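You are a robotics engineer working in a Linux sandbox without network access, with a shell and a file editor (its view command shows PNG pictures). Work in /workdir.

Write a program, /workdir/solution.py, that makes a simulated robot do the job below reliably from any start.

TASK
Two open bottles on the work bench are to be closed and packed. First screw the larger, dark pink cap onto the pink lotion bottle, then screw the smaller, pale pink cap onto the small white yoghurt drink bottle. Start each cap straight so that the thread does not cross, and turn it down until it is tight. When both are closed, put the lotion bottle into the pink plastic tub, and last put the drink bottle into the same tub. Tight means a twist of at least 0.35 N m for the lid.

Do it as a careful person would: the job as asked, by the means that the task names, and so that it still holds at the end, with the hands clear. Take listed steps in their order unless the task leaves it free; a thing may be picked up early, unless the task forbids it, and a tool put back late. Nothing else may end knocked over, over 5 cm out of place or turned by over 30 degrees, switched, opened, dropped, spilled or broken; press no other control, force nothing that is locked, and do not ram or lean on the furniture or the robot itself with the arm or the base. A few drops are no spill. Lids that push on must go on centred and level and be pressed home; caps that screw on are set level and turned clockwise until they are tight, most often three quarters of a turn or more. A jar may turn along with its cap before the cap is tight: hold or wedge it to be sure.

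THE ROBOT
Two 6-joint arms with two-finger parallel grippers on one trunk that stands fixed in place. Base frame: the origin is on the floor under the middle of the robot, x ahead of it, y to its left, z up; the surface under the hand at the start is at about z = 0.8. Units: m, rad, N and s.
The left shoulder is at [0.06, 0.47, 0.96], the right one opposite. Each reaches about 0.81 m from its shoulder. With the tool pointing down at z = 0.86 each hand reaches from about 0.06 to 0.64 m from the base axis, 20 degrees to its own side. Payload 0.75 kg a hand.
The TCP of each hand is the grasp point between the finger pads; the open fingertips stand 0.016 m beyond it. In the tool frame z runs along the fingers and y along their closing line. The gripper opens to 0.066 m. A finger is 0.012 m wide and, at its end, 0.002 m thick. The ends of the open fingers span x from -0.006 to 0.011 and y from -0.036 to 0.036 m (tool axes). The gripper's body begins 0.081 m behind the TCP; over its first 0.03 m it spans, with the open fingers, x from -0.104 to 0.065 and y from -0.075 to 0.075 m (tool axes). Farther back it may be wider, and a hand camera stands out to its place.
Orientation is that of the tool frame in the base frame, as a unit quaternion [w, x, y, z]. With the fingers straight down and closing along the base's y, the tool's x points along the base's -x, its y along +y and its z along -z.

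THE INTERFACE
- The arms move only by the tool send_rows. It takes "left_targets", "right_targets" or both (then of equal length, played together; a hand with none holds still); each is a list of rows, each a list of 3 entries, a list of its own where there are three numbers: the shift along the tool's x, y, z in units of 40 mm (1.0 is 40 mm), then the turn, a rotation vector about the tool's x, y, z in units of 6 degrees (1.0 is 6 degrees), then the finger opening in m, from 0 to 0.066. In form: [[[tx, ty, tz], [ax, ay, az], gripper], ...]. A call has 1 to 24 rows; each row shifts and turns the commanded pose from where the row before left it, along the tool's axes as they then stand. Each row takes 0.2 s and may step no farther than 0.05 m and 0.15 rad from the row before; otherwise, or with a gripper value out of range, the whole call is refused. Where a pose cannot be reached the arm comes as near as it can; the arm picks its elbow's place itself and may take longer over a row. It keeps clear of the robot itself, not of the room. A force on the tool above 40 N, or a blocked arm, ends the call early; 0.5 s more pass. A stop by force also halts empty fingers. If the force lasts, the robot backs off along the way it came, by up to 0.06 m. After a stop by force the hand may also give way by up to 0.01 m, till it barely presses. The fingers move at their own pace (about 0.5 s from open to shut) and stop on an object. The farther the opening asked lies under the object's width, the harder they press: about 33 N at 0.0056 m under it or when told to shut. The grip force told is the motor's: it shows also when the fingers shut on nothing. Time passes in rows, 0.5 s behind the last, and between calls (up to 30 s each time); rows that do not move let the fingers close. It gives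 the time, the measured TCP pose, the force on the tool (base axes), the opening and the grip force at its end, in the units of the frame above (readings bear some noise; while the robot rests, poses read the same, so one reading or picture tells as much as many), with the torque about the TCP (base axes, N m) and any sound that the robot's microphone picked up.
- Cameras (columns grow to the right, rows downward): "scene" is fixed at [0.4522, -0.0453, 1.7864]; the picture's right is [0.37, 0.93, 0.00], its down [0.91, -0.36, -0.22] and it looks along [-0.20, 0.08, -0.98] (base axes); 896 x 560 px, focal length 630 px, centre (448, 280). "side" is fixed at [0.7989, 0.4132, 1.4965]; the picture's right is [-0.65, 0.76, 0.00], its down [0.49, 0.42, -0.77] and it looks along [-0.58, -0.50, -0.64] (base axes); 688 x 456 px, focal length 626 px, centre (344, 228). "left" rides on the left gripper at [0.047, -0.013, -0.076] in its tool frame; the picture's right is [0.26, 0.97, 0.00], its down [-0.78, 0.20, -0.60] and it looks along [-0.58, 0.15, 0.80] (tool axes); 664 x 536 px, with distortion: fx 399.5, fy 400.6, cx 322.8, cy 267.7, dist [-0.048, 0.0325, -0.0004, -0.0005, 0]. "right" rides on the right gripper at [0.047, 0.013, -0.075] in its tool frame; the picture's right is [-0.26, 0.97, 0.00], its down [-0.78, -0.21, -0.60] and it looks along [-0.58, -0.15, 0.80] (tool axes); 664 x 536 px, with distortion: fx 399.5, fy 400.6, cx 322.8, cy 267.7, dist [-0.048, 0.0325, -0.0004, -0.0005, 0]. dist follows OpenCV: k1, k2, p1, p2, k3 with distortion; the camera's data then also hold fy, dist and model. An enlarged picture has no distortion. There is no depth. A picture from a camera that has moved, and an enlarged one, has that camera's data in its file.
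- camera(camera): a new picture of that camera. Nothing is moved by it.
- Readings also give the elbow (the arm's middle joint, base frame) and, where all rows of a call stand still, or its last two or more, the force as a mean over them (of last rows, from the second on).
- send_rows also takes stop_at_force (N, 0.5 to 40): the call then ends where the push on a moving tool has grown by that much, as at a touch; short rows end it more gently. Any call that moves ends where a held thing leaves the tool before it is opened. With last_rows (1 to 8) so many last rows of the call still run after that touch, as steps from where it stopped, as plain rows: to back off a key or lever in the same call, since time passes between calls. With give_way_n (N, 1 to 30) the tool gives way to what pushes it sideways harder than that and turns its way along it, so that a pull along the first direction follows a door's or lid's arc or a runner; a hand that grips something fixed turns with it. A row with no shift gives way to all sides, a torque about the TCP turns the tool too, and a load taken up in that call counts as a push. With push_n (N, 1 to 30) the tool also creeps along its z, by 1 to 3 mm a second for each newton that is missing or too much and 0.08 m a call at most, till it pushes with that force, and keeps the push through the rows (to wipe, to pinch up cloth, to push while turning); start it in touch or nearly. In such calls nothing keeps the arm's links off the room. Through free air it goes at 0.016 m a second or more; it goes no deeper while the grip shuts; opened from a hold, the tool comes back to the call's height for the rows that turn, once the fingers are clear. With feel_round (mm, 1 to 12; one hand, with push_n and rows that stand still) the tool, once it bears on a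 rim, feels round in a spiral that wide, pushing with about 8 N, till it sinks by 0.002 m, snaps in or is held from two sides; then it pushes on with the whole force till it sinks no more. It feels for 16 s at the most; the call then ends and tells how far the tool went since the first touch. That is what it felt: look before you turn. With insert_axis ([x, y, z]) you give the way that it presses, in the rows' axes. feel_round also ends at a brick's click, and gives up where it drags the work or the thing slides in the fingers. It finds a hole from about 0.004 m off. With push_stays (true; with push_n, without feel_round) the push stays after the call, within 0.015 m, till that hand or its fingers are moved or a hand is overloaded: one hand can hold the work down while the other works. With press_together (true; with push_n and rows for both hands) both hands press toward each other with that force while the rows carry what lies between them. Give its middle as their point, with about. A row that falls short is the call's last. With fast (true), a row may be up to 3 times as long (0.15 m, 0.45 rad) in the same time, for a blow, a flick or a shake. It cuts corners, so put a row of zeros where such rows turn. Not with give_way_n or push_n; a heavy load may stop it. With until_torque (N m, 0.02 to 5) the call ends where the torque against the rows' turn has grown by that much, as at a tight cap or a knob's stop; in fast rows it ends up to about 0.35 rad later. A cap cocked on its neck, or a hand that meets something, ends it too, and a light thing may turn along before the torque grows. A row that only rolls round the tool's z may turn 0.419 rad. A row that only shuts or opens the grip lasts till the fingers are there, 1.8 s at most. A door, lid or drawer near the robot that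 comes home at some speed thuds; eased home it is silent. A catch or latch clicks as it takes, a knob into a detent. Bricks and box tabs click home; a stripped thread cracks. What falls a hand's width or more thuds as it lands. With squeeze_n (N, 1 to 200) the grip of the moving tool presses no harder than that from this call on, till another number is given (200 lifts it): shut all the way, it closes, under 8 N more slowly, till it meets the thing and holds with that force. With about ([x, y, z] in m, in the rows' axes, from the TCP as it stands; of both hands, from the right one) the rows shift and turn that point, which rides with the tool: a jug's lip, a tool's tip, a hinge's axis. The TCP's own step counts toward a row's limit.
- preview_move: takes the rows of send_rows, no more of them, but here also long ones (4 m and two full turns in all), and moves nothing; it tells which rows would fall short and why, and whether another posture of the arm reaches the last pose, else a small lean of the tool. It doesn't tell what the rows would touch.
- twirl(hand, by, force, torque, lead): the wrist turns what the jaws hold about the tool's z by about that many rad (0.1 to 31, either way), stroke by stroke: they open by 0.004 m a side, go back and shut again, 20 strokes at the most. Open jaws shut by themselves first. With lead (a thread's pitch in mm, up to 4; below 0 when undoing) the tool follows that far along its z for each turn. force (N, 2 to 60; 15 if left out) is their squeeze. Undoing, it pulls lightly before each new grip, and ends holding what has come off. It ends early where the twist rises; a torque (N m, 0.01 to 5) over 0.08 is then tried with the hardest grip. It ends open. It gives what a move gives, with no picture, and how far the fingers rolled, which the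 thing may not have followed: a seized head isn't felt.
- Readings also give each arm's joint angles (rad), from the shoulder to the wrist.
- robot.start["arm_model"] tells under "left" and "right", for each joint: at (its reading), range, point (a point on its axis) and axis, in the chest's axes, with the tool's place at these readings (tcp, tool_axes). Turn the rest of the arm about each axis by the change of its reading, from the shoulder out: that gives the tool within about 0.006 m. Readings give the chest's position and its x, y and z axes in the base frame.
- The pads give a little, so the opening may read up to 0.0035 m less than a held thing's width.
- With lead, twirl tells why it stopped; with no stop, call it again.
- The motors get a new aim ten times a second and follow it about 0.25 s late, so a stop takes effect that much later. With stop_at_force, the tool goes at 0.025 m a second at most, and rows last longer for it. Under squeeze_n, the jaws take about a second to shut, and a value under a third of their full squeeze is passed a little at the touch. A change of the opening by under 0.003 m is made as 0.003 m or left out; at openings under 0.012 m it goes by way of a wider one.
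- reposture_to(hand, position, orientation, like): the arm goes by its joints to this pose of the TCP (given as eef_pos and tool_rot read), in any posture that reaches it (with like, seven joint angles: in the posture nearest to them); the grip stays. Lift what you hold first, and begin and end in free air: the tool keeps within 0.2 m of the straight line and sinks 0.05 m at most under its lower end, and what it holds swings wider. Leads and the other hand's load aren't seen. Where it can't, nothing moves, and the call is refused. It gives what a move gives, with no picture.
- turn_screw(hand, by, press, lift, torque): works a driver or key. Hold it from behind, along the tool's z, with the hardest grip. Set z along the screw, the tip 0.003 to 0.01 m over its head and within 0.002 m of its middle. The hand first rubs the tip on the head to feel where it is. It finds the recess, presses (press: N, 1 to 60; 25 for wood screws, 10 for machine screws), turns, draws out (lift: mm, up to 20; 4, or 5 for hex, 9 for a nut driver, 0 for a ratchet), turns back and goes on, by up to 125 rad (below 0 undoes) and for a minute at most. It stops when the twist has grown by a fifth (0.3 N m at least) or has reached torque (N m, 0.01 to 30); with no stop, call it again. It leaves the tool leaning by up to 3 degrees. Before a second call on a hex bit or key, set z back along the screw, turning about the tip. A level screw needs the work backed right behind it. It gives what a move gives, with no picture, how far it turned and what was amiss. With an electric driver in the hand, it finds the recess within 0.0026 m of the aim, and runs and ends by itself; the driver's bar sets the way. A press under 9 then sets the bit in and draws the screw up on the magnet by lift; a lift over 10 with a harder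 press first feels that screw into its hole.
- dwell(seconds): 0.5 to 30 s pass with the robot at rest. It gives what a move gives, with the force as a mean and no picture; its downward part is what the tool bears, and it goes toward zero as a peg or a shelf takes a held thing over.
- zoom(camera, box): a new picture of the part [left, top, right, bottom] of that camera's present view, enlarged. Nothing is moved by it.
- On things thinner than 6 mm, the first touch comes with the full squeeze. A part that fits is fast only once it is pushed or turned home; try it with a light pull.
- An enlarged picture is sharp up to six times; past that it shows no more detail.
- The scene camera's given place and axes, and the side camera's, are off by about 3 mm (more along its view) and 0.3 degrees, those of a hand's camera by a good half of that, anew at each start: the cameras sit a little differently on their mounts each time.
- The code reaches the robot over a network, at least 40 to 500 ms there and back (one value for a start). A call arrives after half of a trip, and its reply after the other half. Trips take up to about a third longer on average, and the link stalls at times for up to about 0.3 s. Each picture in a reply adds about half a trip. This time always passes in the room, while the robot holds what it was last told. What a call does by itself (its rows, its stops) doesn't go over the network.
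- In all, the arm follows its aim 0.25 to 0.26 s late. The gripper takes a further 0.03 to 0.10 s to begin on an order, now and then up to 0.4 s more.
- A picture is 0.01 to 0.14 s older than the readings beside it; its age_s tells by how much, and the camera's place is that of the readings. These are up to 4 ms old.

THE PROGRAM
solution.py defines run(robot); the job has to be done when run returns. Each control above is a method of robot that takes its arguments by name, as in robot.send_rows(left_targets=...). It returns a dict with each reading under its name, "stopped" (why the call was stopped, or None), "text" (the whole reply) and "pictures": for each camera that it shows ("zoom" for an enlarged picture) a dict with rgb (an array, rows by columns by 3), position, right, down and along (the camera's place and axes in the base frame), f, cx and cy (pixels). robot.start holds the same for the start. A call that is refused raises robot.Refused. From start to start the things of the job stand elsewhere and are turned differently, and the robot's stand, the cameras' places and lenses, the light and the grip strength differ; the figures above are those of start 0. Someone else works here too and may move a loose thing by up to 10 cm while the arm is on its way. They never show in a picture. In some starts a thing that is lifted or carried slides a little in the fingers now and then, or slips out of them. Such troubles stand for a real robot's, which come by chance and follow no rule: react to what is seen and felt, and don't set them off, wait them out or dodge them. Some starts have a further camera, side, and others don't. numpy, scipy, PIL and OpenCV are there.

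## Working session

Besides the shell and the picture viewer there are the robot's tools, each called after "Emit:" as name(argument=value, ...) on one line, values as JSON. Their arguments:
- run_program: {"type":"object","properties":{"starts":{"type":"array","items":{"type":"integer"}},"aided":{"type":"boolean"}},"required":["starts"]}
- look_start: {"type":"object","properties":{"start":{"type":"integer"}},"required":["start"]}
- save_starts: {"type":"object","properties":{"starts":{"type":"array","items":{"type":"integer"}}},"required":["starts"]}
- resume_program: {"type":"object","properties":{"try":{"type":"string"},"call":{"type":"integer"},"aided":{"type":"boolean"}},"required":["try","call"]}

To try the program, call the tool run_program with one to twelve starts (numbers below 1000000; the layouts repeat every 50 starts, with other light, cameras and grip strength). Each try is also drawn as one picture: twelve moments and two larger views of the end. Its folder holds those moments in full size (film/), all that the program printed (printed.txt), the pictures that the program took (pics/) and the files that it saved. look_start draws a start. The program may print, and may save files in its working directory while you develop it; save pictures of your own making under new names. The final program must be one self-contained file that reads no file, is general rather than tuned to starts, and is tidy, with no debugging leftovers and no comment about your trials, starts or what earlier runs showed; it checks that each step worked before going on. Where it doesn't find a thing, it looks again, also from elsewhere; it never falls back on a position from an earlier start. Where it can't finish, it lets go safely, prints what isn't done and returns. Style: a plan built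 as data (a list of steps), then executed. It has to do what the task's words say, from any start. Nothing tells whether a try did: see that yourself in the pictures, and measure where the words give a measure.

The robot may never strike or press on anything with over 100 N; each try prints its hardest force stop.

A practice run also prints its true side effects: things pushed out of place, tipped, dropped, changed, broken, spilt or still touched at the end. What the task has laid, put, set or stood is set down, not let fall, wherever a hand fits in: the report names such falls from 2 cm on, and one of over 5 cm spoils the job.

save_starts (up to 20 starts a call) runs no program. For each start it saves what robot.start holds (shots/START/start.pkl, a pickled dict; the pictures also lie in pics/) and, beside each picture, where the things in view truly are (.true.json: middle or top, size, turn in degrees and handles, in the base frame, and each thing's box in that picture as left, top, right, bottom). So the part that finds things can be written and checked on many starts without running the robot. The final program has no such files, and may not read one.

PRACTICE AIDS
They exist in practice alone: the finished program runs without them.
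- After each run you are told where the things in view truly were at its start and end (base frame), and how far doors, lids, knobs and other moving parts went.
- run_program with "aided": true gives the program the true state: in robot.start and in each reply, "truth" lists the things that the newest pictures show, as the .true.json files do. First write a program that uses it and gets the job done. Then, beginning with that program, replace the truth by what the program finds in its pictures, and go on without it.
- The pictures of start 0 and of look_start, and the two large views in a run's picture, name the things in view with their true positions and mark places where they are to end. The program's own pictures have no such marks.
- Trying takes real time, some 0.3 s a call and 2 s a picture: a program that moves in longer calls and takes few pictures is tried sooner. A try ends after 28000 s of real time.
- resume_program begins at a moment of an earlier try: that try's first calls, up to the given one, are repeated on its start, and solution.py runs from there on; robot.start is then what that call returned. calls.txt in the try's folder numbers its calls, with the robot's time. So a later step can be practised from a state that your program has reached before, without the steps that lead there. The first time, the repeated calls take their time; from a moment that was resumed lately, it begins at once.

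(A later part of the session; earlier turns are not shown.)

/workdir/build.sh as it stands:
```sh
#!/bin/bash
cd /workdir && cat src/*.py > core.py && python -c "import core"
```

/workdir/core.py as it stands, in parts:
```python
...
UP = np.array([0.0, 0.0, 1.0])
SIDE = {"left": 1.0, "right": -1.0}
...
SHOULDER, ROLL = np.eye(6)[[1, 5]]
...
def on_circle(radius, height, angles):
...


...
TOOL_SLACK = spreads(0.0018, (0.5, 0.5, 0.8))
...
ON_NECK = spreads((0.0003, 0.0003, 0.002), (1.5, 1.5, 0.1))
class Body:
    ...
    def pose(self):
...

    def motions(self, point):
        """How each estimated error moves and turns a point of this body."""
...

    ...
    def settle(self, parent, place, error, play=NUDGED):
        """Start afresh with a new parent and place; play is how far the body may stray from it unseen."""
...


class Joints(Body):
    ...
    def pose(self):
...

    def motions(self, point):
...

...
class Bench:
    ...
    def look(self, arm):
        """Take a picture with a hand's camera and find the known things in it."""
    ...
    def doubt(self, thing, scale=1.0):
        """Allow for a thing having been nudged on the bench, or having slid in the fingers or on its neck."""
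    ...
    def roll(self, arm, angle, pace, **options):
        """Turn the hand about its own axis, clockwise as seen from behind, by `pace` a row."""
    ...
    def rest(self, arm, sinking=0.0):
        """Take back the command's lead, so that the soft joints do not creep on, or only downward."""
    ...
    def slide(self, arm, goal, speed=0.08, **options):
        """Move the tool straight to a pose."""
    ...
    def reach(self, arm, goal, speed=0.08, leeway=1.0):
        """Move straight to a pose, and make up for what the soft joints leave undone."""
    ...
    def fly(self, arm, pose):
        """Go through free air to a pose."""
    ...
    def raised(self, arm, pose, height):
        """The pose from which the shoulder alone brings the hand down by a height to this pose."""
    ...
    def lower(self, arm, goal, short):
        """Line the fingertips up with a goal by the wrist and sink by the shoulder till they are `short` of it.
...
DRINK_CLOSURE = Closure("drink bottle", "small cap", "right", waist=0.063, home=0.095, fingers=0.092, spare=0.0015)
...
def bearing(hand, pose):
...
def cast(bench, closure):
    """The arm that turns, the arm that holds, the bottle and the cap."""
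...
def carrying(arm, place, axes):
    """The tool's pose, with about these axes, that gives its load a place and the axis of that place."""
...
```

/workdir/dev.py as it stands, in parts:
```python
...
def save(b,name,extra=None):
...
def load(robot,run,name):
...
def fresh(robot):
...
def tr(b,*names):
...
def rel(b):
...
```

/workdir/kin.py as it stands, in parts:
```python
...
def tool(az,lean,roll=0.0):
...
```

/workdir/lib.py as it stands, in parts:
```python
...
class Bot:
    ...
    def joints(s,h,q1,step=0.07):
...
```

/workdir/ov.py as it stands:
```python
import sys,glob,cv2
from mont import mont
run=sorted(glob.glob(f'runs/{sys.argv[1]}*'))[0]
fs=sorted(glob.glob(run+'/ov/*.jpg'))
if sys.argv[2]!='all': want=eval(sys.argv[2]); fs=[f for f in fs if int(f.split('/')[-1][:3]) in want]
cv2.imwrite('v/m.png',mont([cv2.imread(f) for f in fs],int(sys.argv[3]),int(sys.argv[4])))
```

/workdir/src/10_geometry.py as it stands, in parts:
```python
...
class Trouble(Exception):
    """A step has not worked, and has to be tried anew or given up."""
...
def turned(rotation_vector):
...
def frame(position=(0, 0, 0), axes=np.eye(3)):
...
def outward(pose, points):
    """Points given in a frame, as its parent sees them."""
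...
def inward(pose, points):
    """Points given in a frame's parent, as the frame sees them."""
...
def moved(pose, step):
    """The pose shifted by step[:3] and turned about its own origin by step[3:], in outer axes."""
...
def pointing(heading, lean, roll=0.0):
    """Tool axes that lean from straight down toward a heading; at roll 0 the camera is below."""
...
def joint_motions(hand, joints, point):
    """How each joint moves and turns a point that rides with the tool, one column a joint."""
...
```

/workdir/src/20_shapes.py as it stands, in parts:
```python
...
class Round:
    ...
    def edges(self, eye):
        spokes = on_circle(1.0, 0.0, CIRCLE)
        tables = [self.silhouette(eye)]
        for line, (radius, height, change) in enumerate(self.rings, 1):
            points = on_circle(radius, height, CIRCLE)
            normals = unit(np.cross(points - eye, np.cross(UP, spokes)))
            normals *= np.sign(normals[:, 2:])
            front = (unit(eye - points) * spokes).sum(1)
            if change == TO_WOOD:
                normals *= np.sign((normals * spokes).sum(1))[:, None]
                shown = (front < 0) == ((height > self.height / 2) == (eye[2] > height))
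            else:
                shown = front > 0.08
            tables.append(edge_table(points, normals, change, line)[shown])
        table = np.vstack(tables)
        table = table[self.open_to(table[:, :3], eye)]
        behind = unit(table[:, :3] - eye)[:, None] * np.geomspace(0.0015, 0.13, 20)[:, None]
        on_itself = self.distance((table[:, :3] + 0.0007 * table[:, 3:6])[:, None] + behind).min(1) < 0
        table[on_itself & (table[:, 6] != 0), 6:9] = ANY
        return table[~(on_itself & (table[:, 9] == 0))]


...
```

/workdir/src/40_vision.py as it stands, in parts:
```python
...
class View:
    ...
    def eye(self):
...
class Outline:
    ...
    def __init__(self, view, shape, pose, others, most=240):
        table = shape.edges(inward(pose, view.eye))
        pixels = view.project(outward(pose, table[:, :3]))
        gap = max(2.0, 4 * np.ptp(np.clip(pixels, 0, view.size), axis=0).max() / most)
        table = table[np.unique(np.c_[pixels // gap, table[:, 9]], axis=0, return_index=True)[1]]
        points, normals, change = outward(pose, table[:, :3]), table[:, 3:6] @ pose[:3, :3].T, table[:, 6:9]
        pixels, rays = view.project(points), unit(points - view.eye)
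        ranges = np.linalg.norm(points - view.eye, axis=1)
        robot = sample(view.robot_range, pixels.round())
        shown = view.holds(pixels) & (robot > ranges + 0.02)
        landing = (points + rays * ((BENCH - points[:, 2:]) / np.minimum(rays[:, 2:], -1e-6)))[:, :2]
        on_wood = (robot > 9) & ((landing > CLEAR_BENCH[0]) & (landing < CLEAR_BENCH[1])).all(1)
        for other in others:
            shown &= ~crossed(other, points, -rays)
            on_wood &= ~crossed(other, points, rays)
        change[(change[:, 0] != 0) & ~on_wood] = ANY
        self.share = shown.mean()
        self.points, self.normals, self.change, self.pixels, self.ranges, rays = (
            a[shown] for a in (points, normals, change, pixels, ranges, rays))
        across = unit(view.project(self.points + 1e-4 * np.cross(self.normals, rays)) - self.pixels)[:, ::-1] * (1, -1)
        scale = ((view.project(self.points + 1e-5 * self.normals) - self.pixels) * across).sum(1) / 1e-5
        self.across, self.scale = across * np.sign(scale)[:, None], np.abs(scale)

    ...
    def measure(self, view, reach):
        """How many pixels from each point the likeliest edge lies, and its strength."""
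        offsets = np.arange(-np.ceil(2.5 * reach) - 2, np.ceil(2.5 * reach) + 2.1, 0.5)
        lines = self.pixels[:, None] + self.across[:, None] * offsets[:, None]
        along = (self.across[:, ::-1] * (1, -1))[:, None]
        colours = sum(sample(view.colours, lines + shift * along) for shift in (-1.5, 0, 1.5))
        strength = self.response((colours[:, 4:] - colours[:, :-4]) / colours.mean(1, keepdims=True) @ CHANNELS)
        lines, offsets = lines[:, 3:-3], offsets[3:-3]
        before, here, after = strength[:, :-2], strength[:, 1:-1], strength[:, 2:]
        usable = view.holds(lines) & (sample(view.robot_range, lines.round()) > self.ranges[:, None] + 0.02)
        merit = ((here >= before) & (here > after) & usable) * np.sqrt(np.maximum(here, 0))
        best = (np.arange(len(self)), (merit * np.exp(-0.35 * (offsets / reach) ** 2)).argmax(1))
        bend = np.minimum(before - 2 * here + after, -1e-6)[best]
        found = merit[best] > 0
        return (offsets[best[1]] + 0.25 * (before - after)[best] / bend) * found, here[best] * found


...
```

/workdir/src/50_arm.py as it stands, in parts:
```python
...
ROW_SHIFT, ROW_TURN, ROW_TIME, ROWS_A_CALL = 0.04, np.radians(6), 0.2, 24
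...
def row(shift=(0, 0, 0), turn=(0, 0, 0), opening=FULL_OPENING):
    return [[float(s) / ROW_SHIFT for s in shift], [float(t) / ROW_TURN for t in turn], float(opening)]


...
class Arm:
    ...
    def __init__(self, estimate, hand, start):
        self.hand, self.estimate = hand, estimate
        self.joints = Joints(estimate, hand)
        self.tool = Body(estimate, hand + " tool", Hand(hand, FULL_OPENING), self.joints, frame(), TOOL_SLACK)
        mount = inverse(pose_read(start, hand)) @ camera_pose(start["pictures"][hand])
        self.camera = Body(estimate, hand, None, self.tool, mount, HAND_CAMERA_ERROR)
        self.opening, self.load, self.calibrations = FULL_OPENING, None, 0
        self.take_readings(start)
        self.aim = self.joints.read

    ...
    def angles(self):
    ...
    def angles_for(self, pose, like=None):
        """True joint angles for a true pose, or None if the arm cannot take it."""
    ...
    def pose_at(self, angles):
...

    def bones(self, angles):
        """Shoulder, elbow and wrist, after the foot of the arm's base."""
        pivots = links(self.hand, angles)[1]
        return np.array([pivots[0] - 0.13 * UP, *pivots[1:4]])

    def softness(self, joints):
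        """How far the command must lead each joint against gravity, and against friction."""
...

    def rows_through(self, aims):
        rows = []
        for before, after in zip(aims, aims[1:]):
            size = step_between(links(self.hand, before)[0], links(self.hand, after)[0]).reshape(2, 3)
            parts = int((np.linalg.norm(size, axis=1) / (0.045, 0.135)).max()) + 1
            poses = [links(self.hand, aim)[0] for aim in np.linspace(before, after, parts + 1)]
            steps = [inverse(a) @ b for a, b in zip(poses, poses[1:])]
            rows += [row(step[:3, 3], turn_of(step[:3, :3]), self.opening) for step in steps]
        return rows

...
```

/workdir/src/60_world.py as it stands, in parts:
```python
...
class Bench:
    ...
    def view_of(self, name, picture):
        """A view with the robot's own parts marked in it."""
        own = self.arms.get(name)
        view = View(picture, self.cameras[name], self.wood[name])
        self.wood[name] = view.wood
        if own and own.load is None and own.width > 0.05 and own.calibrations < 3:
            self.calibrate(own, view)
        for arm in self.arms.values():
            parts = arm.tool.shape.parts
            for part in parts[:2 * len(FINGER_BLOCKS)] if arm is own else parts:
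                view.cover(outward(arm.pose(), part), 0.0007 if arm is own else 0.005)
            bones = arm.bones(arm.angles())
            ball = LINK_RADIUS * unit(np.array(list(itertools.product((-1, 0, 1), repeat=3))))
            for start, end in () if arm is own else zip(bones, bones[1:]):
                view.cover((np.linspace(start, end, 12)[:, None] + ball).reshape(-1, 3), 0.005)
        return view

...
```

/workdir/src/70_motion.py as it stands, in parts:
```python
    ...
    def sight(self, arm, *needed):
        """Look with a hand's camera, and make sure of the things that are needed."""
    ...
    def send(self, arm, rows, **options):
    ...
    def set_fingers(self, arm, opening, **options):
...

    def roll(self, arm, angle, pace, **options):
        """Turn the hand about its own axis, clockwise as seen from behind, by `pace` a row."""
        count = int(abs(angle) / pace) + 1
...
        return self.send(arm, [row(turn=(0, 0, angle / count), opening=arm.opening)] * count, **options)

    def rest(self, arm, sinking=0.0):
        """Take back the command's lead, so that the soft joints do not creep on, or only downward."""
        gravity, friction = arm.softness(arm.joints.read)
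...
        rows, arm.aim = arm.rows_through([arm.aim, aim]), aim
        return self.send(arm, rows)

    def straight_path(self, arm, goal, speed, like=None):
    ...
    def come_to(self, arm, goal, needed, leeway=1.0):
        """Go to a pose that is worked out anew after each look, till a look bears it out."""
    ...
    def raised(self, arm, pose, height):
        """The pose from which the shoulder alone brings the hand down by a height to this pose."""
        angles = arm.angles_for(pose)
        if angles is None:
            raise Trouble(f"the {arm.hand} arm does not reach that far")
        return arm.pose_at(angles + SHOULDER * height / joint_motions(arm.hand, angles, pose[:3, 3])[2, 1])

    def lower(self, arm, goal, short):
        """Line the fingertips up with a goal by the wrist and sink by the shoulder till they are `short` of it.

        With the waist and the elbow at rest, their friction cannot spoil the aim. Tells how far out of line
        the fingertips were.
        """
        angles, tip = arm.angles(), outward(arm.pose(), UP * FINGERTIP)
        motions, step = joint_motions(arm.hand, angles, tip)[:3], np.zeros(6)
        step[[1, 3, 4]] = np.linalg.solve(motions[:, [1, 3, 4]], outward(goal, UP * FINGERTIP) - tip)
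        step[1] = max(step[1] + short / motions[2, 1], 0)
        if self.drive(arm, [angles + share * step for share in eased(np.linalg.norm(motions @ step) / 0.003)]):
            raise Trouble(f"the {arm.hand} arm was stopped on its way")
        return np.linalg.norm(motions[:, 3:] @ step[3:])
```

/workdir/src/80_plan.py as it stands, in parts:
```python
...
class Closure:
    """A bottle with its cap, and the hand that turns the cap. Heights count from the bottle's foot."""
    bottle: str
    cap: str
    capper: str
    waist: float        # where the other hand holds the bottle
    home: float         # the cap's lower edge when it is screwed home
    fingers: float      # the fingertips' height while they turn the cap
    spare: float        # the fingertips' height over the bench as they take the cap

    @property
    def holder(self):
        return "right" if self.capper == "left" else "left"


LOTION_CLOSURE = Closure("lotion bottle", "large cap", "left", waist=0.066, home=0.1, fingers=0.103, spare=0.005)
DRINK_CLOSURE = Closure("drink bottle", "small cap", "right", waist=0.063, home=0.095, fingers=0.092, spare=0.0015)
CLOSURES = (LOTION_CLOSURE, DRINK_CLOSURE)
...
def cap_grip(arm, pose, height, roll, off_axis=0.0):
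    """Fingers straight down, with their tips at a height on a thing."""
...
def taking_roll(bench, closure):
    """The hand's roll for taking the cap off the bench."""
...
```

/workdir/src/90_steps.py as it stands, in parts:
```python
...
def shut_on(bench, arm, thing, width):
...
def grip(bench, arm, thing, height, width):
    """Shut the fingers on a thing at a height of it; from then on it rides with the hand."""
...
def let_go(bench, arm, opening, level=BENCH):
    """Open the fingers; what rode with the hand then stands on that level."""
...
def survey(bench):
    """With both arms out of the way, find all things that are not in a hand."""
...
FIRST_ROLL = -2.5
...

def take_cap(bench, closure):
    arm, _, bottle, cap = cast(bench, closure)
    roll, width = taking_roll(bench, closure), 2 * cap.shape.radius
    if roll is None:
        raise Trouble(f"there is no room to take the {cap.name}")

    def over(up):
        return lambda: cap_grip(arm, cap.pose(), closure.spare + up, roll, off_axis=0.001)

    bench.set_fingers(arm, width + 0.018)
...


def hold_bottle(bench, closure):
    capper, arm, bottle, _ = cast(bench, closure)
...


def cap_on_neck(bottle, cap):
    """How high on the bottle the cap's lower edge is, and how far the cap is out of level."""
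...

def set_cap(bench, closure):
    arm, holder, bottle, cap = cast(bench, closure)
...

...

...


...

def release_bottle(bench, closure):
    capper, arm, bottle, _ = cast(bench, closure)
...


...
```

```bash
cd /workdir && cat > solution.py <<'EOF'
import sys; sys.path.insert(0,'/workdir')
from dev import *
def run(robot):
    b,_=load(robot,'023','held'); sys.stdout=open('log.txt','w',buffering=1)
    c=DRINK_CLOSURE
    arm, holder, bottle, cap = cast(b, c); rim=bottle.shape.height
    np.set_printoptions(precision=1,suppress=True)
    off=np.zeros(3)
    def at(): return carrying(arm, bottle.pose() @ frame(UP*rim+off), pointing(bearing(arm.hand, bottle.pose()), 0, -2.2))
    def e(): return (inward(bottle.pose(),cap.pose()[:3,3])-UP*rim)*1e3
    def both():
        o=sys.stdout; sys.stdout=open('looks.txt','a'); 
        for t in (cap,bottle): b.doubt(t)
        b.look(arm); b.look(holder); sys.stdout=o; print('   ',rel(b))
    rng=np.random.default_rng(0)
    try:
        b.fly(arm,b.raised(arm,at(),0.04)); b.doubt(cap,2); both()
        for rep in range(12):
            mode=rep%2; a=rng.uniform(0,6.28); off[:]=on_circle(0.0015*(rep>=4),0,a)
            print('===== mode',mode,'off',off*1e3)
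            b.reach(arm,b.raised(arm,at(),0.02),leeway=2.5); b.rest(arm); both()
            b.lower(arm,at(),0.008); b.lower(arm,at(),0.003); print('  hover',e())
            b.lower(arm,at(),-0.003); print('  touch',e(),arm.force[2])
            for k in range(8):
                if e()[2]<-1.8: break
                off[:]=on_circle(0.0015*(rep>=4),0,a)+on_circle(0.0004*k*(k>1),0,k*2.0)
                b.lower(arm,at(),-0.0005)
                if mode: b.roll(arm,0.3*(-1)**(k+1),0.1)
                print('  k',k,e(),arm.force[2])
            both()
            b.slide(arm,moved(arm.pose(),UP*0.012))
    except Exception: traceback.print_exc(file=sys.stdout)
EOF
```

```text
(no output)
```

Emit:
resume_program(try="023_start0", call=34, aided=true)

```text
start 0: the program ran to its end; ended at 231 s after 183 calls; force stops 0; side effects: drink is still touched; drink/cap is still touched; picture: runs/028_start0/film.png
truly, at the start (base frame, m): lotion bottle middle [0.367, 0.138, 0.858], turned 14.0 degrees; yoghurt drink middle [0.375, -0.056, 0.851], turned 66.0 degrees; pink strainer tub top [0.534, -0.083, 0.804], turned 171.0 degrees; lid middle [0.3, 0.18, 0.81], turned -90.0 degrees; lid middle [0.3, -0.2, 0.805], turned -90.0 degrees; pink strainer tub middle [0.534, -0.083, 0.876], turned 171.0 degrees; stiff noodle dough bar middle [0.5, 0.31, 0.821], turned -86.0 degrees
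truly, at the end (base frame, m): lotion bottle middle [0.367, 0.138, 0.858], turned 14.0 degrees; yoghurt drink middle [0.364, -0.05, 0.857], turned 97.0 degrees; pink strainer tub top [0.534, -0.083, 0.804], turned 171.0 degrees; lid middle [0.366, -0.053, 0.914], turned 65.0 degrees; pink strainer tub middle [0.534, -0.083, 0.876], turned 171.0 degrees; lid middle [0.3, 0.18, 0.81], turned -90.0 degrees; cup sealer power switch middle [0.627, -0.205, 0.817], turned to -10.0 degrees (shut -10.0, open 10.0); stiff noodle dough bar middle [0.5, 0.31, 0.821], turned -86.0 degrees; cake press lever middle [0.726, 0.12, 0.977], turned to -0.0 degrees (shut 0.0, open 44.0); stiff noodle dough bar middle [0.555, 0.31, 0.821], turned -91.0 degrees; pastry board middle [0.57, 0.305, 0.806], turned -90.0 degrees; chilled bean paste portion middle [0.63, 0.28, 0.828], turned -90.0 degrees; sesame mill drawer middle [0.794, -0.05, 0.835], slid to 0.0 (shut 0.0, open 0.074); mung bean cake press middle [0.755, 0.12, 0.85], turned -90.0 degrees
truly, parts that move: cup sealer power switch turns from -10 (shut) to 10 (open) degrees: -10 at the start, -10 to -10 on the way, -10 at the end; cake press lever turns from 0 (shut) to 44 (open) degrees: -0 at the start, -0 to -0 on the way, -0 at the end; sesame mill drawer slides from 0 (shut) to 74 (open) mm: 0 at the start, 0 to 0 on the way, 0 at the end; sesame mill crank turns from 0 (shut) to 360 (open) degrees: -0 at the start, -0 to -0 on the way, -0 at the end
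```

```bash
cd /workdir && cat runs/028*/log.txt | cut -c1-320 | sed 's/  */ /g'
```

```text
 est [ 2.2 4.4 37.3] t5.8 bt0.7 true [ 2. 4. 39.] ct5 bt0 bz800
===== mode 0 off [-0. -0. 0.]
 est [ 1. 0.8 20.5] t1.5 bt0.4 true [ 1. 0. 22.] ct2 bt0 bz800
 hover [-0.4 0.6 2.5]
 touch [ 0.1 -0.1 -2.7] 2.1
 est [-0.2 0.3 -3.8] t2.8 bt0.4 true [ 0. 0. -3.] ct4 bt0 bz800
===== mode 1 off [-0. 0. 0.]
 est [ 2. 1.5 19.7] t3.3 bt0.2 true [ 2. 1. 19.] ct4 bt0 bz800
 hover [-0.4 -1.1 2.2]
 touch [-0.3 0.1 -1.7] 3.0
 k 0 [-1.4 0.8 -3.2] 6.4
 est [-0.8 0.2 -4.2] t1.2 bt0.9 true [ 0. -1. -4.] ct2 bt1 bz800
===== mode 0 off [0. 0. 0.]
 est [ 2.5 1.2 23.9] t2.9 bt1.2 true [ 3. 0. 24.] ct3 bt2 bz802
 hover [0.4 0.7 2.7]
 touch [-0.6 0.6 -3. ] -0.8
 est [-0.6 0.1 -3.8] t0.2 bt0.1 true [ 0. -1. -3.] ct0 bt0 bz801
===== mode 1 off [0. 0. 0.]
 est [ 1.5 3.3 24.7] t3.2 bt0.2 true [ 1. 2. 24.] ct3 bt0 bz803
 hover [1.4 1.6 3.7]
 touch [0.3 1.3 0.1] -2.4
 k 0 [-4.3 3.6 -2.6] -0.1
 est [-4.3 1.1 -4.5] t1.8 bt3.8 true [ 0. -2. -3.] ct2 bt2 bz800
===== mode 0 off [ 0.6 -1.4 0. ]
 est [ 2.6 -0.7 24.9] t1.4 bt2.4 true [ 4. -4. 25.] ct4 bt3 bz802
 hover [ 0.5 -1.1 4.5]
 touch [ 0.5 -1.1 0.4] -2.6
 k 0 [ 0.5 -1.2 0.3] 1.4
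 k 1 [ 0.2 -1.7 0.4] 0.2
 k 2 [ 0.1 -1.8 0.4] 1.0
 k 3 [-0. -2.1 0.4] 6.8
 k 4 [-0. -1.9 0.3] 4.4
 k 5 [-0.4 -2.3 0.6] 2.2
 k 6 [-0.6 -2.4 0.4] 12.5
 k 7 [-0.4 -1.9 0.5] 6.0
 est [-0.1 -2.8 -0.3] t2.9 bt2.0 true [ 3. -4. 0.] ct4 bt2 bz799
===== mode 1 off [ 1.3 -0.8 0. ]
 est [ 2.1 -0.2 21.2] t3.0 bt2.0 true [ 3. -2. 21.] ct4 bt2 bz799
 hover [1.6 0.2 4.2]
 touch [ 1.1 -0.3 0.7] 0.4
 k 0 [-1.8 0.3 -2.6] 7.6
 est [-0.4 -0.1 -3.7] t1.1 bt3.3 true [ 2. -3. -3.] ct4 bt4 bz799
===== mode 0 off [-1.2 -0.9 0. ]
 est [ 0.8 -0.4 20.8] t2.8 bt4.6 true [ 3. -4. 21.] ct4 bt5 bz800
 hover [-0.3 -0.1 3.8]
 touch [-0.9 -1.1 0.3] 5.2
 k 0 [-1. -1.1 0.2] 7.3
 k 1 [-1.2 -1.1 0.3] 1.6
 k 2 [-1.2 -1.1 0.3] 5.3
 k 3 [-1.1 -1. 0.2] 7.7
 k 4 [-0.9 -0.6 0.1] 10.3
 k 5 [-0.8 -0.5 -0.1] 7.1
 k 6 [-0.8 -0.6 -0. ] 6.6
 k 7 [-0.7 -0.5 -0. ] 8.1
 est [-1.8 -0.4 -1. ] t3.7 bt6.0 true [ 2. -4. 1.] ct2 bt5 bz799
===== mode 1 off [-0.2 -1.5 0. ]
 est [ 4.6 -3.3 19.3] t3.6 bt1.8 true [ 2. -5. 20.] ct5 bt2 bz803
 hover [-0.2 -2.2 0.6]
 touch [-0.1 -1.5 1. ] 3.9
 k 0 [-3. -2.5 -0.2] -1.9
 k 1 [ 0.3 -0.6 -0.7] -0.6
 k 2 [-1.6 -2. -0.2] -1.0
 k 3 [ 1.8 -1.1 -1.2] 2.9
 k 4 [ 0.6 0.2 -2.2] 1.5
 est [-0.6 0.4 -1. ] t5.9 bt2.2 true [ 0. -2. -3.] ct8 bt3 bz800
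===== mode 0 off [-1.4 -0.4 0. ]
 est [ 2.1 0.9 19. ] t2.7 bt1.9 true [-1. -1. 19.] ct4 bt2 bz800
 hover [-2.2 0.5 3.9]
 touch [-0.2 0.1 -0.2] 5.4
 k 0 [-1. 0.2 -1.1] -1.0
 k 1 [-1.1 0.1 -1. ] 4.8
 k 2 [-2.1 -0.1 -1.2] 2.3
 k 3 [-2.1 -0.3 -1. ] 1.0
 k 4 [-2. -0.2 -1.1] 3.5
 k 5 [-4. -2.1 -0.9] -2.2
 k 6 [-2.7 -2.1 -1. ] 3.2
 k 7 [-0.3 0.4 -1.3] 0.5
 est [-0. -0.5 -1.4] t0.7 bt1.8 true [-3. -1. 0.] ct2 bt2 bz800
===== mode 1 off [ 1.4 -0.6 0. ]
 est [ 4.1 -0.3 17.7] t2.4 bt1.7 true [ 1. -2. 18.] ct3 bt2 bz800
 hover [ 1.5 -0.2 2.1]
 touch [ 2.5 -1.4 -3.8] 0.9
 est [ 3.4 -1.9 -4.3] t0.5 bt0.9 true [ 0. -1. -3.] ct2 bt2 bz800
===== mode 0 off [ 0.6 -1.4 0. ]
 est [ 0.5 2.8 23.1] t4.4 bt1.2 true [ 0. 0. 23.] ct5 bt2 bz801
 hover [ 2.2 -0.9 3.2]
 touch [ 0.9 -1.1 0.1] 4.2
 k 0 [ 1.2 -1.5 0.4] 2.1
 k 1 [ 1.1 -2.1 0.4] 0.6
 k 2 [ 1.1 -2.1 0.3] 1.8
 k 3 [ 1. -2. 0.3] 7.7
 k 4 [0.9 0.2 0.2] 9.1
 k 5 [ 0.7 0. -0.2] 7.1
 k 6 [ 0.1 -1.3 0.1] 3.2
 k 7 [ 0.1 -1.7 0.2] 3.8
 est [-0.6 -2. -0.3] t3.9 bt1.7 true [-1. -4. 0.] ct2 bt2 bz800
===== mode 1 off [1.5 0. 0. ]
 est [ 3.6 3.3 19.8] t2.4 bt1.2 true [ 3. 1. 19.] ct4 bt2 bz800
 hover [1.9 0.9 5.5]
 touch [ 0.4 -0.7 -0.2] -0.9
 k 0 [ 1.5 -0.5 -2.8] 6.0
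 est [-0.4 -0.1 -4.2] t1.3 bt3.4 true [ 2. -3. -3.] ct4 bt4 bz799
```

```bash
cd /workdir && python ov.py 025 "[41,42,47,48]" 2 664
```

```text
(no output)
```

View /workdir/v/m.png

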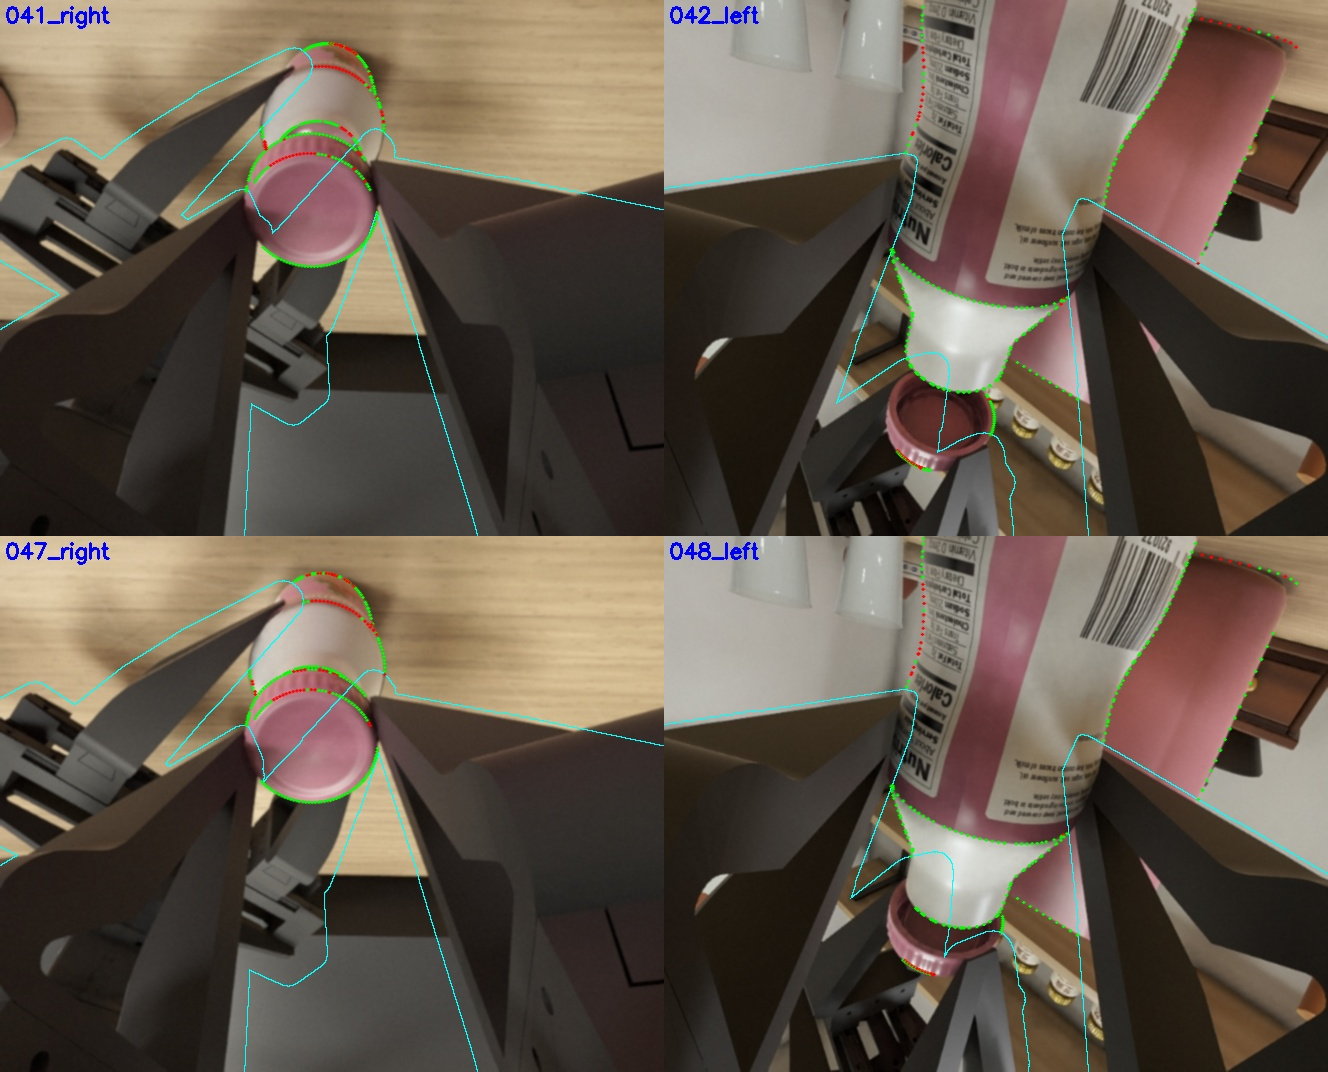

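```bash
cd /workdir && python - <<'EOF'
def sub(p,a,b,n=1):
    s=open(p).read(); assert s.count(a)>=1,(p,a); open(p,'w').write(s.replace(a,b))
sub('src/40_vision.py',"(robot > ranges + 0.02)","(robot > ranges + 0.003)")
sub('src/40_vision.py',"> self.ranges[:, None] + 0.02)","> self.ranges[:, None] + 0.003)")
sub('src/20_shapes.py',"shown = front > 0.08","shown = front > 0.25")
sub('src/60_world.py',"0.0007 if arm is own else 0.005)","0.0007 if arm is own else 0.003)")
sub('src/50_arm.py',"""    return [[float(s) / ROW_SHIFT for s in shift], [float(t) / ROW_TURN for t in turn], float(opening)]""",
"""    return [np.round(np.divide(shift, ROW_SHIFT), 6).tolist(), np.round(np.divide(turn, ROW_TURN), 6).tolist(),
            float(opening)]""")
sub('src/50_arm.py',"""    def rows_through(self, aims):""","""    def rows_through(self, aims, turn=0.135):""")
sub('src/50_arm.py',"/ (0.045, 0.135)).max())","/ (0.045, turn)).max())")
sub('src/50_arm.py',"""        mount = inverse""","""        self.tool.play = TOOL_SLACK / 4
        mount = inverse""")
sub('src/70_motion.py','''    def roll(self, arm, angle, pace, **options):
        """Turn the hand about its own axis, clockwise as seen from behind, by `pace` a row."""
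        count = int(abs(angle) / pace) + 1
        arm.aim = arm.aim - SIDE[arm.hand] * angle * ROLL
        return self.send(arm, [row(turn=(0, 0, angle / count), opening=arm.opening)] * count, **options)

    def rest(self, arm, sinking=0.0):
        """Take back the command's lead, so that the soft joints do not creep on, or only downward."""
        gravity, friction = arm.softness(arm.joints.read)
        aim = arm.joints.read + gravity + sinking * friction * SHOULDER
        rows, arm.aim = arm.rows_through([arm.aim, aim]), aim
        return self.send(arm, rows)
''','''    def command(self, arm, aim, turn=0.135, **options):
        """Give the joints a new aim, as it is, with at most that much turn a row."""
        rows, arm.aim = arm.rows_through([arm.aim, aim], turn), aim
        return self.send(arm, rows, **options)

    def roll(self, arm, angle, pace, sink=0.0, **options):
        """Turn the hand about its own axis, clockwise as seen from behind, while it sinks by so much."""
        step = -SIDE[arm.hand] * angle * ROLL + sink * arm.sinking(arm.angles())
        return self.command(arm, arm.aim + step, pace, **options)

    def rest(self, arm, sinking=0.0):
        """Take back the command's lead, so that the soft joints do not creep on, or only downward."""
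        gravity, friction = arm.softness(arm.joints.read)
        return self.command(arm, arm.joints.read + gravity + sinking * friction * SHOULDER)
''')
sub('src/70_motion.py',"arm.pose_at(angles + SHOULDER * height / joint_motions(arm.hand, angles, pose[:3, 3])[2, 1])","arm.pose_at(angles - height * arm.sinking(angles))")
sub('src/50_arm.py','''    def bones(self, angles):''','''    def sinking(self, angles):
        """The turn of the shoulder that lowers the tool, for each metre."""
        return -SHOULDER / joint_motions(self.hand, angles, self.pose_at(angles)[:3, 3])[2, 1]

    def bones(self, angles):''')
s=open('src/70_motion.py').read()
s=s.replace('''        With the waist and the elbow at rest, their friction cannot spoil the aim. Tells how far out of line
        the fingertips were.
''','''        The waist and the elbow stay at rest, so that their friction cannot spoil the aim.
''').replace("        return np.linalg.norm(motions[:, 3:] @ step[3:])\n","")
open('src/70_motion.py','w').write(s)

s=open('src/90_steps.py').read()
i=s.index('def take_cap'); j=s.index('def hold_bottle')
s=s[:i]+'''def alight(bench, arm, goal):
    """Come down the last two centimetres onto a pose with the fingers downward."""
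    bench.slide(arm, bench.raised(arm, goal, 0.009), speed=0.03)
    bench.rest(arm, sinking=1.0)
    for short in (0.005, 0.003):
        bench.lower(arm, goal, short)


def take_cap(bench, closure):
    arm, _, bottle, cap = cast(bench, closure)
    roll, width = taking_roll(bench, closure), 2 * cap.shape.radius
    if roll is None:
        raise Trouble(f"there is no room to take the {cap.name}")

    def over(up):
        return cap_grip(arm, cap.pose(), closure.spare + up, roll, off_axis=0.001)

    bench.set_fingers(arm, width + 0.018)
    bench.fly(arm, over(0.15))
    bench.doubt(cap)
    bench.sight(arm, cap)
    bench.come_to(arm, lambda: over(0.025), [cap], leeway=2.5)
    alight(bench, arm, over(0))
    bench.sight(arm, cap)
    bench.lower(arm, over(0), 0)
    grip(bench, arm, cap, cap.shape.height / 2, width)
    bench.slide(arm, moved(arm.pose(), UP * 0.05))
    bench.sight(arm, cap)


'''+s[j:]
i=s.index('def set_cap'); j=s.index('def release_bottle')
s=s[:i]+'''def inspect(bench, closure):
    """Look at the cap and the bottle from both hands, after touches that may have bent or shifted anything."""
    arm, holder, bottle, cap = cast(bench, closure)
    for body in (arm.tool, holder.tool, bottle, cap):
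        bench.doubt(body)
    bench.sight(arm, cap)
    bench.sight(holder, bottle)


def set_cap(bench, closure):
    """Dab the cap onto the neck, a little to one side or another if need be, till it drops over the rim."""
    arm, _, bottle, cap = cast(bench, closure)
    rim = bottle.shape.height

    def at(height, aside=0.0):
        return carrying(arm, bottle.pose() @ frame(UP * height + aside), pointing(bearing(arm.hand, bottle.pose()), 0, FIRST_ROLL))

    def dropped():
        return cap_on_neck(bottle, cap)[0] < rim - 0.0018

    bench.fly(arm, at(rim + 0.04))
    bench.doubt(cap, 2)
    inspect(bench, closure)
    for dab in range(10):
        bench.reach(arm, at(rim + 0.02), leeway=2.5)
        inspect(bench, closure)
        aside = on_circle(0.0006 * (dab // 2), 0, 2.4 * dab)
        alight(bench, arm, at(rim, aside))
        for short in (-0.003, -0.0005, -0.0005):
            if not dropped():
                bench.lower(arm, at(rim, aside), short)
        if dropped():
            bench.lower(arm, moved(arm.pose(), UP * (closure.start - cap_on_neck(bottle, cap)[0])), -0.002)
            inspect(bench, closure)
            if dropped():
                cap.settle(bottle, frame(UP * cap_on_neck(bottle, cap)[0]), ON_NECK, ON_NECK)
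                return
    raise Trouble(f"the {cap.name} does not go onto the neck")


def regrip_cap(bench, closure, roll):
    """Take the cap on its neck squarely, with the hand at this roll."""
    arm, _, bottle, cap = cast(bench, closure)

    def there(up=0.0):
        return cap_grip(arm, bottle.pose(), closure.fingers + up, roll)

    bench.roll(arm, SIDE[arm.hand] * (arm.angles() - arm.angles_for(there()))[5], 0.4)
    bench.come_to(arm, lambda: there(0.02), [cap], leeway=2.5)
    alight(bench, arm, there())
    bench.lower(arm, there(), 0)
    shut_on(bench, arm, cap, 2 * cap.shape.radius)


def check_cap(bench, closure):
    """Let go of the cap and look at it; gives how far it is from home and from level."""
    arm, holder, bottle, cap = cast(bench, closure)
    let_go(bench, arm, 2 * cap.shape.radius + 0.014)
    bench.slide(arm, cap_grip(arm, bottle.pose(), closure.fingers + 0.025, 0)[:3, 3] @ np.eye(3, 4) @ np.eye(4) if False else moved(arm.pose(), UP * 0.025))
    inspect(bench, closure)
    height, tilt = cap_on_neck(bottle, cap)
    return height - closure.home, tilt


'''.replace("cap_grip(arm, bottle.pose(), closure.fingers + 0.025, 0)[:3, 3] @ np.eye(3, 4) @ np.eye(4) if False else ","")+s[j:]
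open('src/90_steps.py','w').write(s)
sub('src/80_plan.py',"    home: float ","    start: float        # the cap's lower edge when it rests on the start of the thread\n    home: float ")
sub('src/80_plan.py',"waist=0.066, home","waist=0.066, start=0.1045, home")
sub('src/80_plan.py',"waist=0.063, home","waist=0.063, start=0.099, home")
EOF
./build.sh
cat > solution.py <<'EOF'
import sys; sys.path.insert(0,'/workdir')
from dev import *
def run(robot):
    sys.stdout=open('log.txt','w',buffering=1); b=fresh(robot)
    c=DRINK_CLOSURE
    try:
        survey(b); take_cap(b,c); hold_bottle(b,c); save(b,'held')
        arm, holder, bottle, cap = cast(b, c)
        set_cap(b,c); print('check',check_cap(b,c)); save(b,'set')
        regrip_cap(b,c,FIRST_ROLL); b.rest(arm,sinking=1); save(b,'regripped')
        for k in range(14):
            st=b.roll(arm,0.36,0.125,sink=0.0003,until_torque=0.2)
            b.robot.camera(camera='right')
            print(k,'M',arm.moment[2],holder.moment[2],'Fz',arm.force[2],holder.force[2],'z',round(arm.pose()[2,3]*1e3,1),tr(b,'lid','yog'))
            if st: break
        print('check',check_cap(b,c)); save(b,'snug')
    except Exception: traceback.print_exc(file=sys.stdout)
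EOF
```

```text
(no output)
```

Emit:
run_program(starts=[0], aided=true)

```text
start 0: the program ran to its end; ended at 112 s after 103 calls; force stops 0; side effects: drink is still touched; picture: runs/029_start0/film.png
truly, at the start (base frame, m): lotion bottle middle [0.367, 0.138, 0.858], turned 14.0 degrees; yoghurt drink middle [0.375, -0.056, 0.851], turned 66.0 degrees; pink strainer tub top [0.534, -0.083, 0.804], turned 171.0 degrees; lid middle [0.3, 0.18, 0.81], turned -90.0 degrees; lid middle [0.3, -0.2, 0.805], turned -90.0 degrees; pink strainer tub middle [0.534, -0.083, 0.876], turned 171.0 degrees; stiff noodle dough bar middle [0.5, 0.31, 0.821], turned -86.0 degrees
truly, at the end (base frame, m): lotion bottle middle [0.367, 0.138, 0.858], turned 14.0 degrees; yoghurt drink middle [0.375, -0.057, 0.852], turned 63.0 degrees; pink strainer tub top [0.534, -0.083, 0.804], turned 171.0 degrees; lid middle [0.374, -0.057, 0.902], turned 140.0 degrees; pink strainer tub middle [0.534, -0.083, 0.876], turned 171.0 degrees; lid middle [0.3, 0.18, 0.81], turned -90.0 degrees; cup sealer power switch middle [0.627, -0.205, 0.817], turned to -10.0 degrees (shut -10.0, open 10.0); stiff noodle dough bar middle [0.5, 0.31, 0.821], turned -86.0 degrees; cake press lever middle [0.726, 0.12, 0.977], turned to -0.0 degrees (shut 0.0, open 44.0); stiff noodle dough bar middle [0.555, 0.31, 0.821], turned -91.0 degrees; pastry board middle [0.57, 0.305, 0.806], turned -90.0 degrees; chilled bean paste portion middle [0.63, 0.28, 0.828], turned -90.0 degrees; sesame mill drawer middle [0.794, -0.05, 0.835], slid to 0.0 (shut 0.0, open 0.074); mung bean cake press middle [0.755, 0.12, 0.85], turned -90.0 degrees
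truly, parts that move: cup sealer power switch turns from -10 (shut) to 10 (open) degrees: -10 at the start, -10 to -10 on the way, -10 at the end; clip drawer slides from 0 (shut) to 328 (open) mm: 0 at the start, 0 to 0 on the way, 0 at the end; cup sealer lever turns from 0 (shut) to 44 (open) degrees: -0 at the start, -0 to -0 on the way, -0 at the end; cake press lever turns from 0 (shut) to 44 (open) degrees: -0 at the start, -0 to -0 on the way, -0 at the end; sesame mill drawer slides from 0 (shut) to 74 (open) mm: 0 at the start, 0 to 0 on the way, 0 at the end
```

```bash
cd /workdir && cat runs/029*/log.txt | cut -c1-250 | sed 's/  */ /g'
```

```text
 003_scene 
 003_scene search tub 1.00/0.99/0.79 [532.24 -82.51 800. ]
 003_scene search lotion bottle 0.78/0.97/1.00 [360.74 139.89 800. ]
 003_scene search drink bottle 0.99/0.97/1.00 [371.51 -54.87 799.99]
 003_scene search large cap 0.69/0.79/1.00 [294.8 182.16 799.99]
 003_scene search small cap 0.90/0.93/1.00 [ 294.15 -198.65 799.99]
 006_right sma:0.99/0.97/1.00 dri:0.81/0.91/0.91 tub:0.76/1.00/0.57 
 008_right sma:0.95/1.00/1.00 dri:0.60/1.00/0.23 tub:0.67/1.00/0.23 
 013_right sma:0.96/1.00/1.00 dri:0.63/1.00/0.17 tub:0.64/1.00/0.19 
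 018_right sma:0.81/1.00/0.75 dri:0.75/1.00/0.21 tub:0.45/1.00/0.21 
 022_left dri:0.96/0.97/1.00 tub:0.75/1.00/0.94 lot:0.89/0.90/0.27 
 025_left tub:0.84/0.96/0.42 dri:0.89/0.96/0.42 
 027_left dri:0.91/0.97/0.62 tub:0.73/0.95/0.46 
 032_left dri:0.92/0.94/0.63 tub:0.76/0.81/0.34 
 036_left dri:0.88/0.97/0.53 tub:0.78/0.83/0.31 
CHECKPOINT held call 36
 040_right sma:0.84/0.98/0.75 dri:0.78/0.98/0.50 est [-1.3 2.9 41.9] t0.9 bt0.6 true [-2. 2. 42.] ct1 bt0 bz800
 041_left sma:0.81/0.91/0.66 dri:0.89/0.96/0.52 tub:0.72/0.97/0.32 est [-1.5 3. 42.3] t0.5 bt0.5 true [-2. 2. 41.] ct1 bt0 bz800
 043_right sma:0.88/0.98/0.75 dri:0.78/0.99/0.47 est [-1.5 -0. 17.7] t0.8 bt0.7 true [-1. 0. 19.] ct0 bt0 bz800
 044_left sma:0.74/0.96/0.52 dri:0.89/0.96/0.53 tub:0.78/0.96/0.31 est [-1.1 -0.1 18.7] t0.3 bt0.7 true [-1. 0. 18.] ct0 bt0 bz800
 053_right sma:0.88/0.98/0.75 dri:0.91/0.98/0.36 est [ 0.2 -0. -4.4] t2.0 bt0.8 true [ 0. 0. -4.] ct0 bt0 bz800
 054_left sma:0.68/0.99/0.48 tub:0.79/0.95/0.31 dri:0.85/0.94/0.41 est [ 0. -0.2 -3.6] t1.6 bt0.8 true [ 0. 0. -4.] ct0 bt0 bz800
 058_right sma:0.92/0.97/1.00 dri:0.79/0.97/0.36 est [ 0. -0.2 -3.9] t1.4 bt0.7 true [ 0. 0. -4.] ct0 bt0 bz800
 059_left sma:0.65/1.00/0.73 tub:0.73/0.96/0.31 dri:0.85/0.94/0.42 est [ 0. -0.2 -3.5] t1.0 bt0.8 true [ 0. 0. -4.] ct0 bt0 bz800
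check (np.float64(0.004462936274639756), np.float64(0.01791601495161185))
CHECKPOINT set call 59
 062_right sma:0.92/0.97/1.00 dri:0.89/0.96/0.37 est [ 0. -0.2 -3.6] t1.5 bt0.8 true [ 0. 0. -4.] ct0 bt0 bz800
CHECKPOINT regripped call 70
0 M 0.04 0.03 Fz -0.9 2.1 z 910.4 yog 375,-57,800 y65 t0 | lid 376,-57,899 y37 t0 
1 M 0.08 0.07 Fz 1.2 2.3 z 910.3 yog 376,-56,800 y65 t1 | lid 376,-57,899 y16 t1 
2 M 0.08 -0.07 Fz 5.8 2.4 z 910.1 yog 376,-56,800 y65 t1 | lid 376,-57,899 y-5 t1 
3 M 0.09 -0.09 Fz 7.5 2.9 z 909.8 yog 377,-56,800 y65 t1 | lid 377,-56,899 y-25 t1 
4 M 0.08 -0.05 Fz 0.1 3.3 z 909.7 yog 377,-56,800 y65 t1 | lid 377,-56,898 y-46 t1 
5 M 0.05 -0.15 Fz -1.0 2.2 z 909.5 yog 377,-56,800 y65 t1 | lid 377,-56,898 y-66 t1 
6 M 0.06 -0.01 Fz 1.7 3.1 z 909.1 yog 377,-56,800 y65 t1 | lid 377,-56,898 y-87 t1 
7 M 0.08 0.02 Fz 1.7 1.7 z 908.9 yog 377,-56,800 y65 t0 | lid 377,-56,898 y-108 t0 
8 M 0.08 -0.01 Fz 0.7 1.6 z 908.6 yog 377,-56,800 y65 t0 | lid 377,-56,898 y-129 t0 
9 M 0.06 -0.01 Fz 1.1 2.4 z 908.5 yog 377,-56,800 y65 t0 | lid 377,-56,897 y-149 t1 
10 M 0.06 0.0 Fz 0.2 1.9 z 908.3 yog 377,-56,800 y65 t1 | lid 377,-56,897 y-170 t1 
11 M 0.05 0.0 Fz 0.1 2.1 z 908.2 yog 377,-56,800 y65 t1 | lid 376,-57,897 y170 t1 
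12 M 0.34 -0.34 Fz -0.1 3.4 z 908.0 yog 377,-56,800 y65 t1 | lid 376,-57,897 y150 t1 
13 M 0.61 -0.42 Fz 2.1 1.9 z 907.6 yog 375,-57,800 y63 t1 | lid 374,-57,897 y140 t1 
 102_right sma:0.89/1.00/1.00 dri:0.89/0.99/0.28 est [ 0. -0.1 -6.1] t0.8 bt0.7 true [-1. 0. -6.] ct1 bt1 bz800
 103_left sma:0.69/0.98/0.73 dri:0.85/0.93/0.39 tub:0.76/0.95/0.28 est [ 0. -0.1 -6. ] t0.2 bt1.0 true [-1. 0. -6.] ct1 bt1 bz800
check (np.float64(0.001971363615275362), np.float64(0.003922030885998037))
CHECKPOINT snug call 103
```

```bash
cd /workdir && sed -i 's/start=0.099, home=0.095/start=0.0993, home=0.097/' src/80_plan.py && ./build.sh
cat > solution.py <<'EOF'
import sys; sys.path.insert(0,'/workdir')
from dev import *
def run(robot):
    b,_=load(robot,'029','snug'); sys.stdout=open('log.txt','w',buffering=1)
    c=DRINK_CLOSURE
    arm, holder, bottle, cap = cast(b, c)
    def show(k):
        b.robot.camera(camera='right')
        print(k,'M',arm.moment[2],holder.moment[2],'Fz',arm.force[2],holder.force[2],'z',round(arm.pose()[2,3]*1e3,1),tr(b,'lid','yog'))
    try:
        regrip_cap(b,c,2.5)
        for k in range(10):
            b.roll(arm,-0.02 if k<7 else -0.1,0.125); show(k)
        b.roll(arm,-4.5,0.125,sink=-0.003); show('undone')
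        for tilt in (5,9,14):
            print('TILT',tilt)
            p=arm.pose(); foot=outward(cap.pose(),UP*0.004)
            ax=cap_grip(arm,bottle.pose(),c.fingers,FIRST_ROLL)
            R=turned(np.radians(tilt)*ax[:3,0]); g=frame(foot+R@(ax[:3,3]-foot),R@ax[:3,:3])
            b.slide(arm,moved(g,-UP*0.002),speed=0.02); show('tilted')
            for k in range(5):
                b.roll(arm,0.4,0.125,sink=0.0003); show(k)
            b.roll(arm,-2.2,0.125,sink=-0.001); show('undone')
    except Exception: traceback.print_exc(file=sys.stdout)
EOF
```

```text
(no output)
```

Emit:
resume_program(try="029_start0", call=103, aided=true)

```text
start 0: the program ran to its end; ended at 179 s after 74 calls; force stops 0; side effects: drink is still touched; drink/cap is still touched; picture: runs/030_start0/film.png
truly, at the start (base frame, m): lotion bottle middle [0.367, 0.138, 0.858], turned 14.0 degrees; yoghurt drink middle [0.375, -0.056, 0.851], turned 66.0 degrees; pink strainer tub top [0.534, -0.083, 0.804], turned 171.0 degrees; lid middle [0.3, 0.18, 0.81], turned -90.0 degrees; lid middle [0.3, -0.2, 0.805], turned -90.0 degrees; pink strainer tub middle [0.534, -0.083, 0.876], turned 171.0 degrees; stiff noodle dough bar middle [0.5, 0.31, 0.821], turned -86.0 degrees
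truly, at the end (base frame, m): lotion bottle middle [0.367, 0.138, 0.858], turned 14.0 degrees; yoghurt drink middle [0.377, -0.051, 0.854], turned 63.0 degrees; pink strainer tub top [0.534, -0.083, 0.804], turned 171.0 degrees; lid middle [0.379, -0.061, 0.908], turned 88.0 degrees; pink strainer tub middle [0.534, -0.083, 0.876], turned 171.0 degrees; lid middle [0.3, 0.18, 0.81], turned -90.0 degrees; cup sealer power switch middle [0.627, -0.205, 0.817], turned to -10.0 degrees (shut -10.0, open 10.0); stiff noodle dough bar middle [0.5, 0.31, 0.821], turned -86.0 degrees; cake press lever middle [0.726, 0.12, 0.977], turned to -0.0 degrees (shut 0.0, open 44.0); stiff noodle dough bar middle [0.555, 0.31, 0.821], turned -91.0 degrees; pastry board middle [0.57, 0.305, 0.806], turned -90.0 degrees; chilled bean paste portion middle [0.63, 0.28, 0.828], turned -90.0 degrees; sesame mill drawer middle [0.794, -0.05, 0.835], slid to 0.0 (shut 0.0, open 0.074); mung bean cake press middle [0.755, 0.12, 0.85], turned -90.0 degrees
truly, parts that move: cup sealer power switch turns from -10 (shut) to 10 (open) degrees: -10 at the start, -10 to -10 on the way, -10 at the end; clip drawer slides from 0 (shut) to 328 (open) mm: 0 at the start, 0 to 0 on the way, 0 at the end; cup sealer lever turns from 0 (shut) to 44 (open) degrees: -0 at the start, -0 to -0 on the way, -0 at the end; cake press lever turns from 0 (shut) to 44 (open) degrees: -0 at the start, -0 to -0 on the way, -0 at the end; sesame mill drawer slides from 0 (shut) to 74 (open) mm: 0 at the start, 0 to 0 on the way, 0 at the end; sesame mill crank turns from 0 (shut) to 360 (open) degrees: -0 at the start, -0 to -0 on the way, -0 at the end
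```

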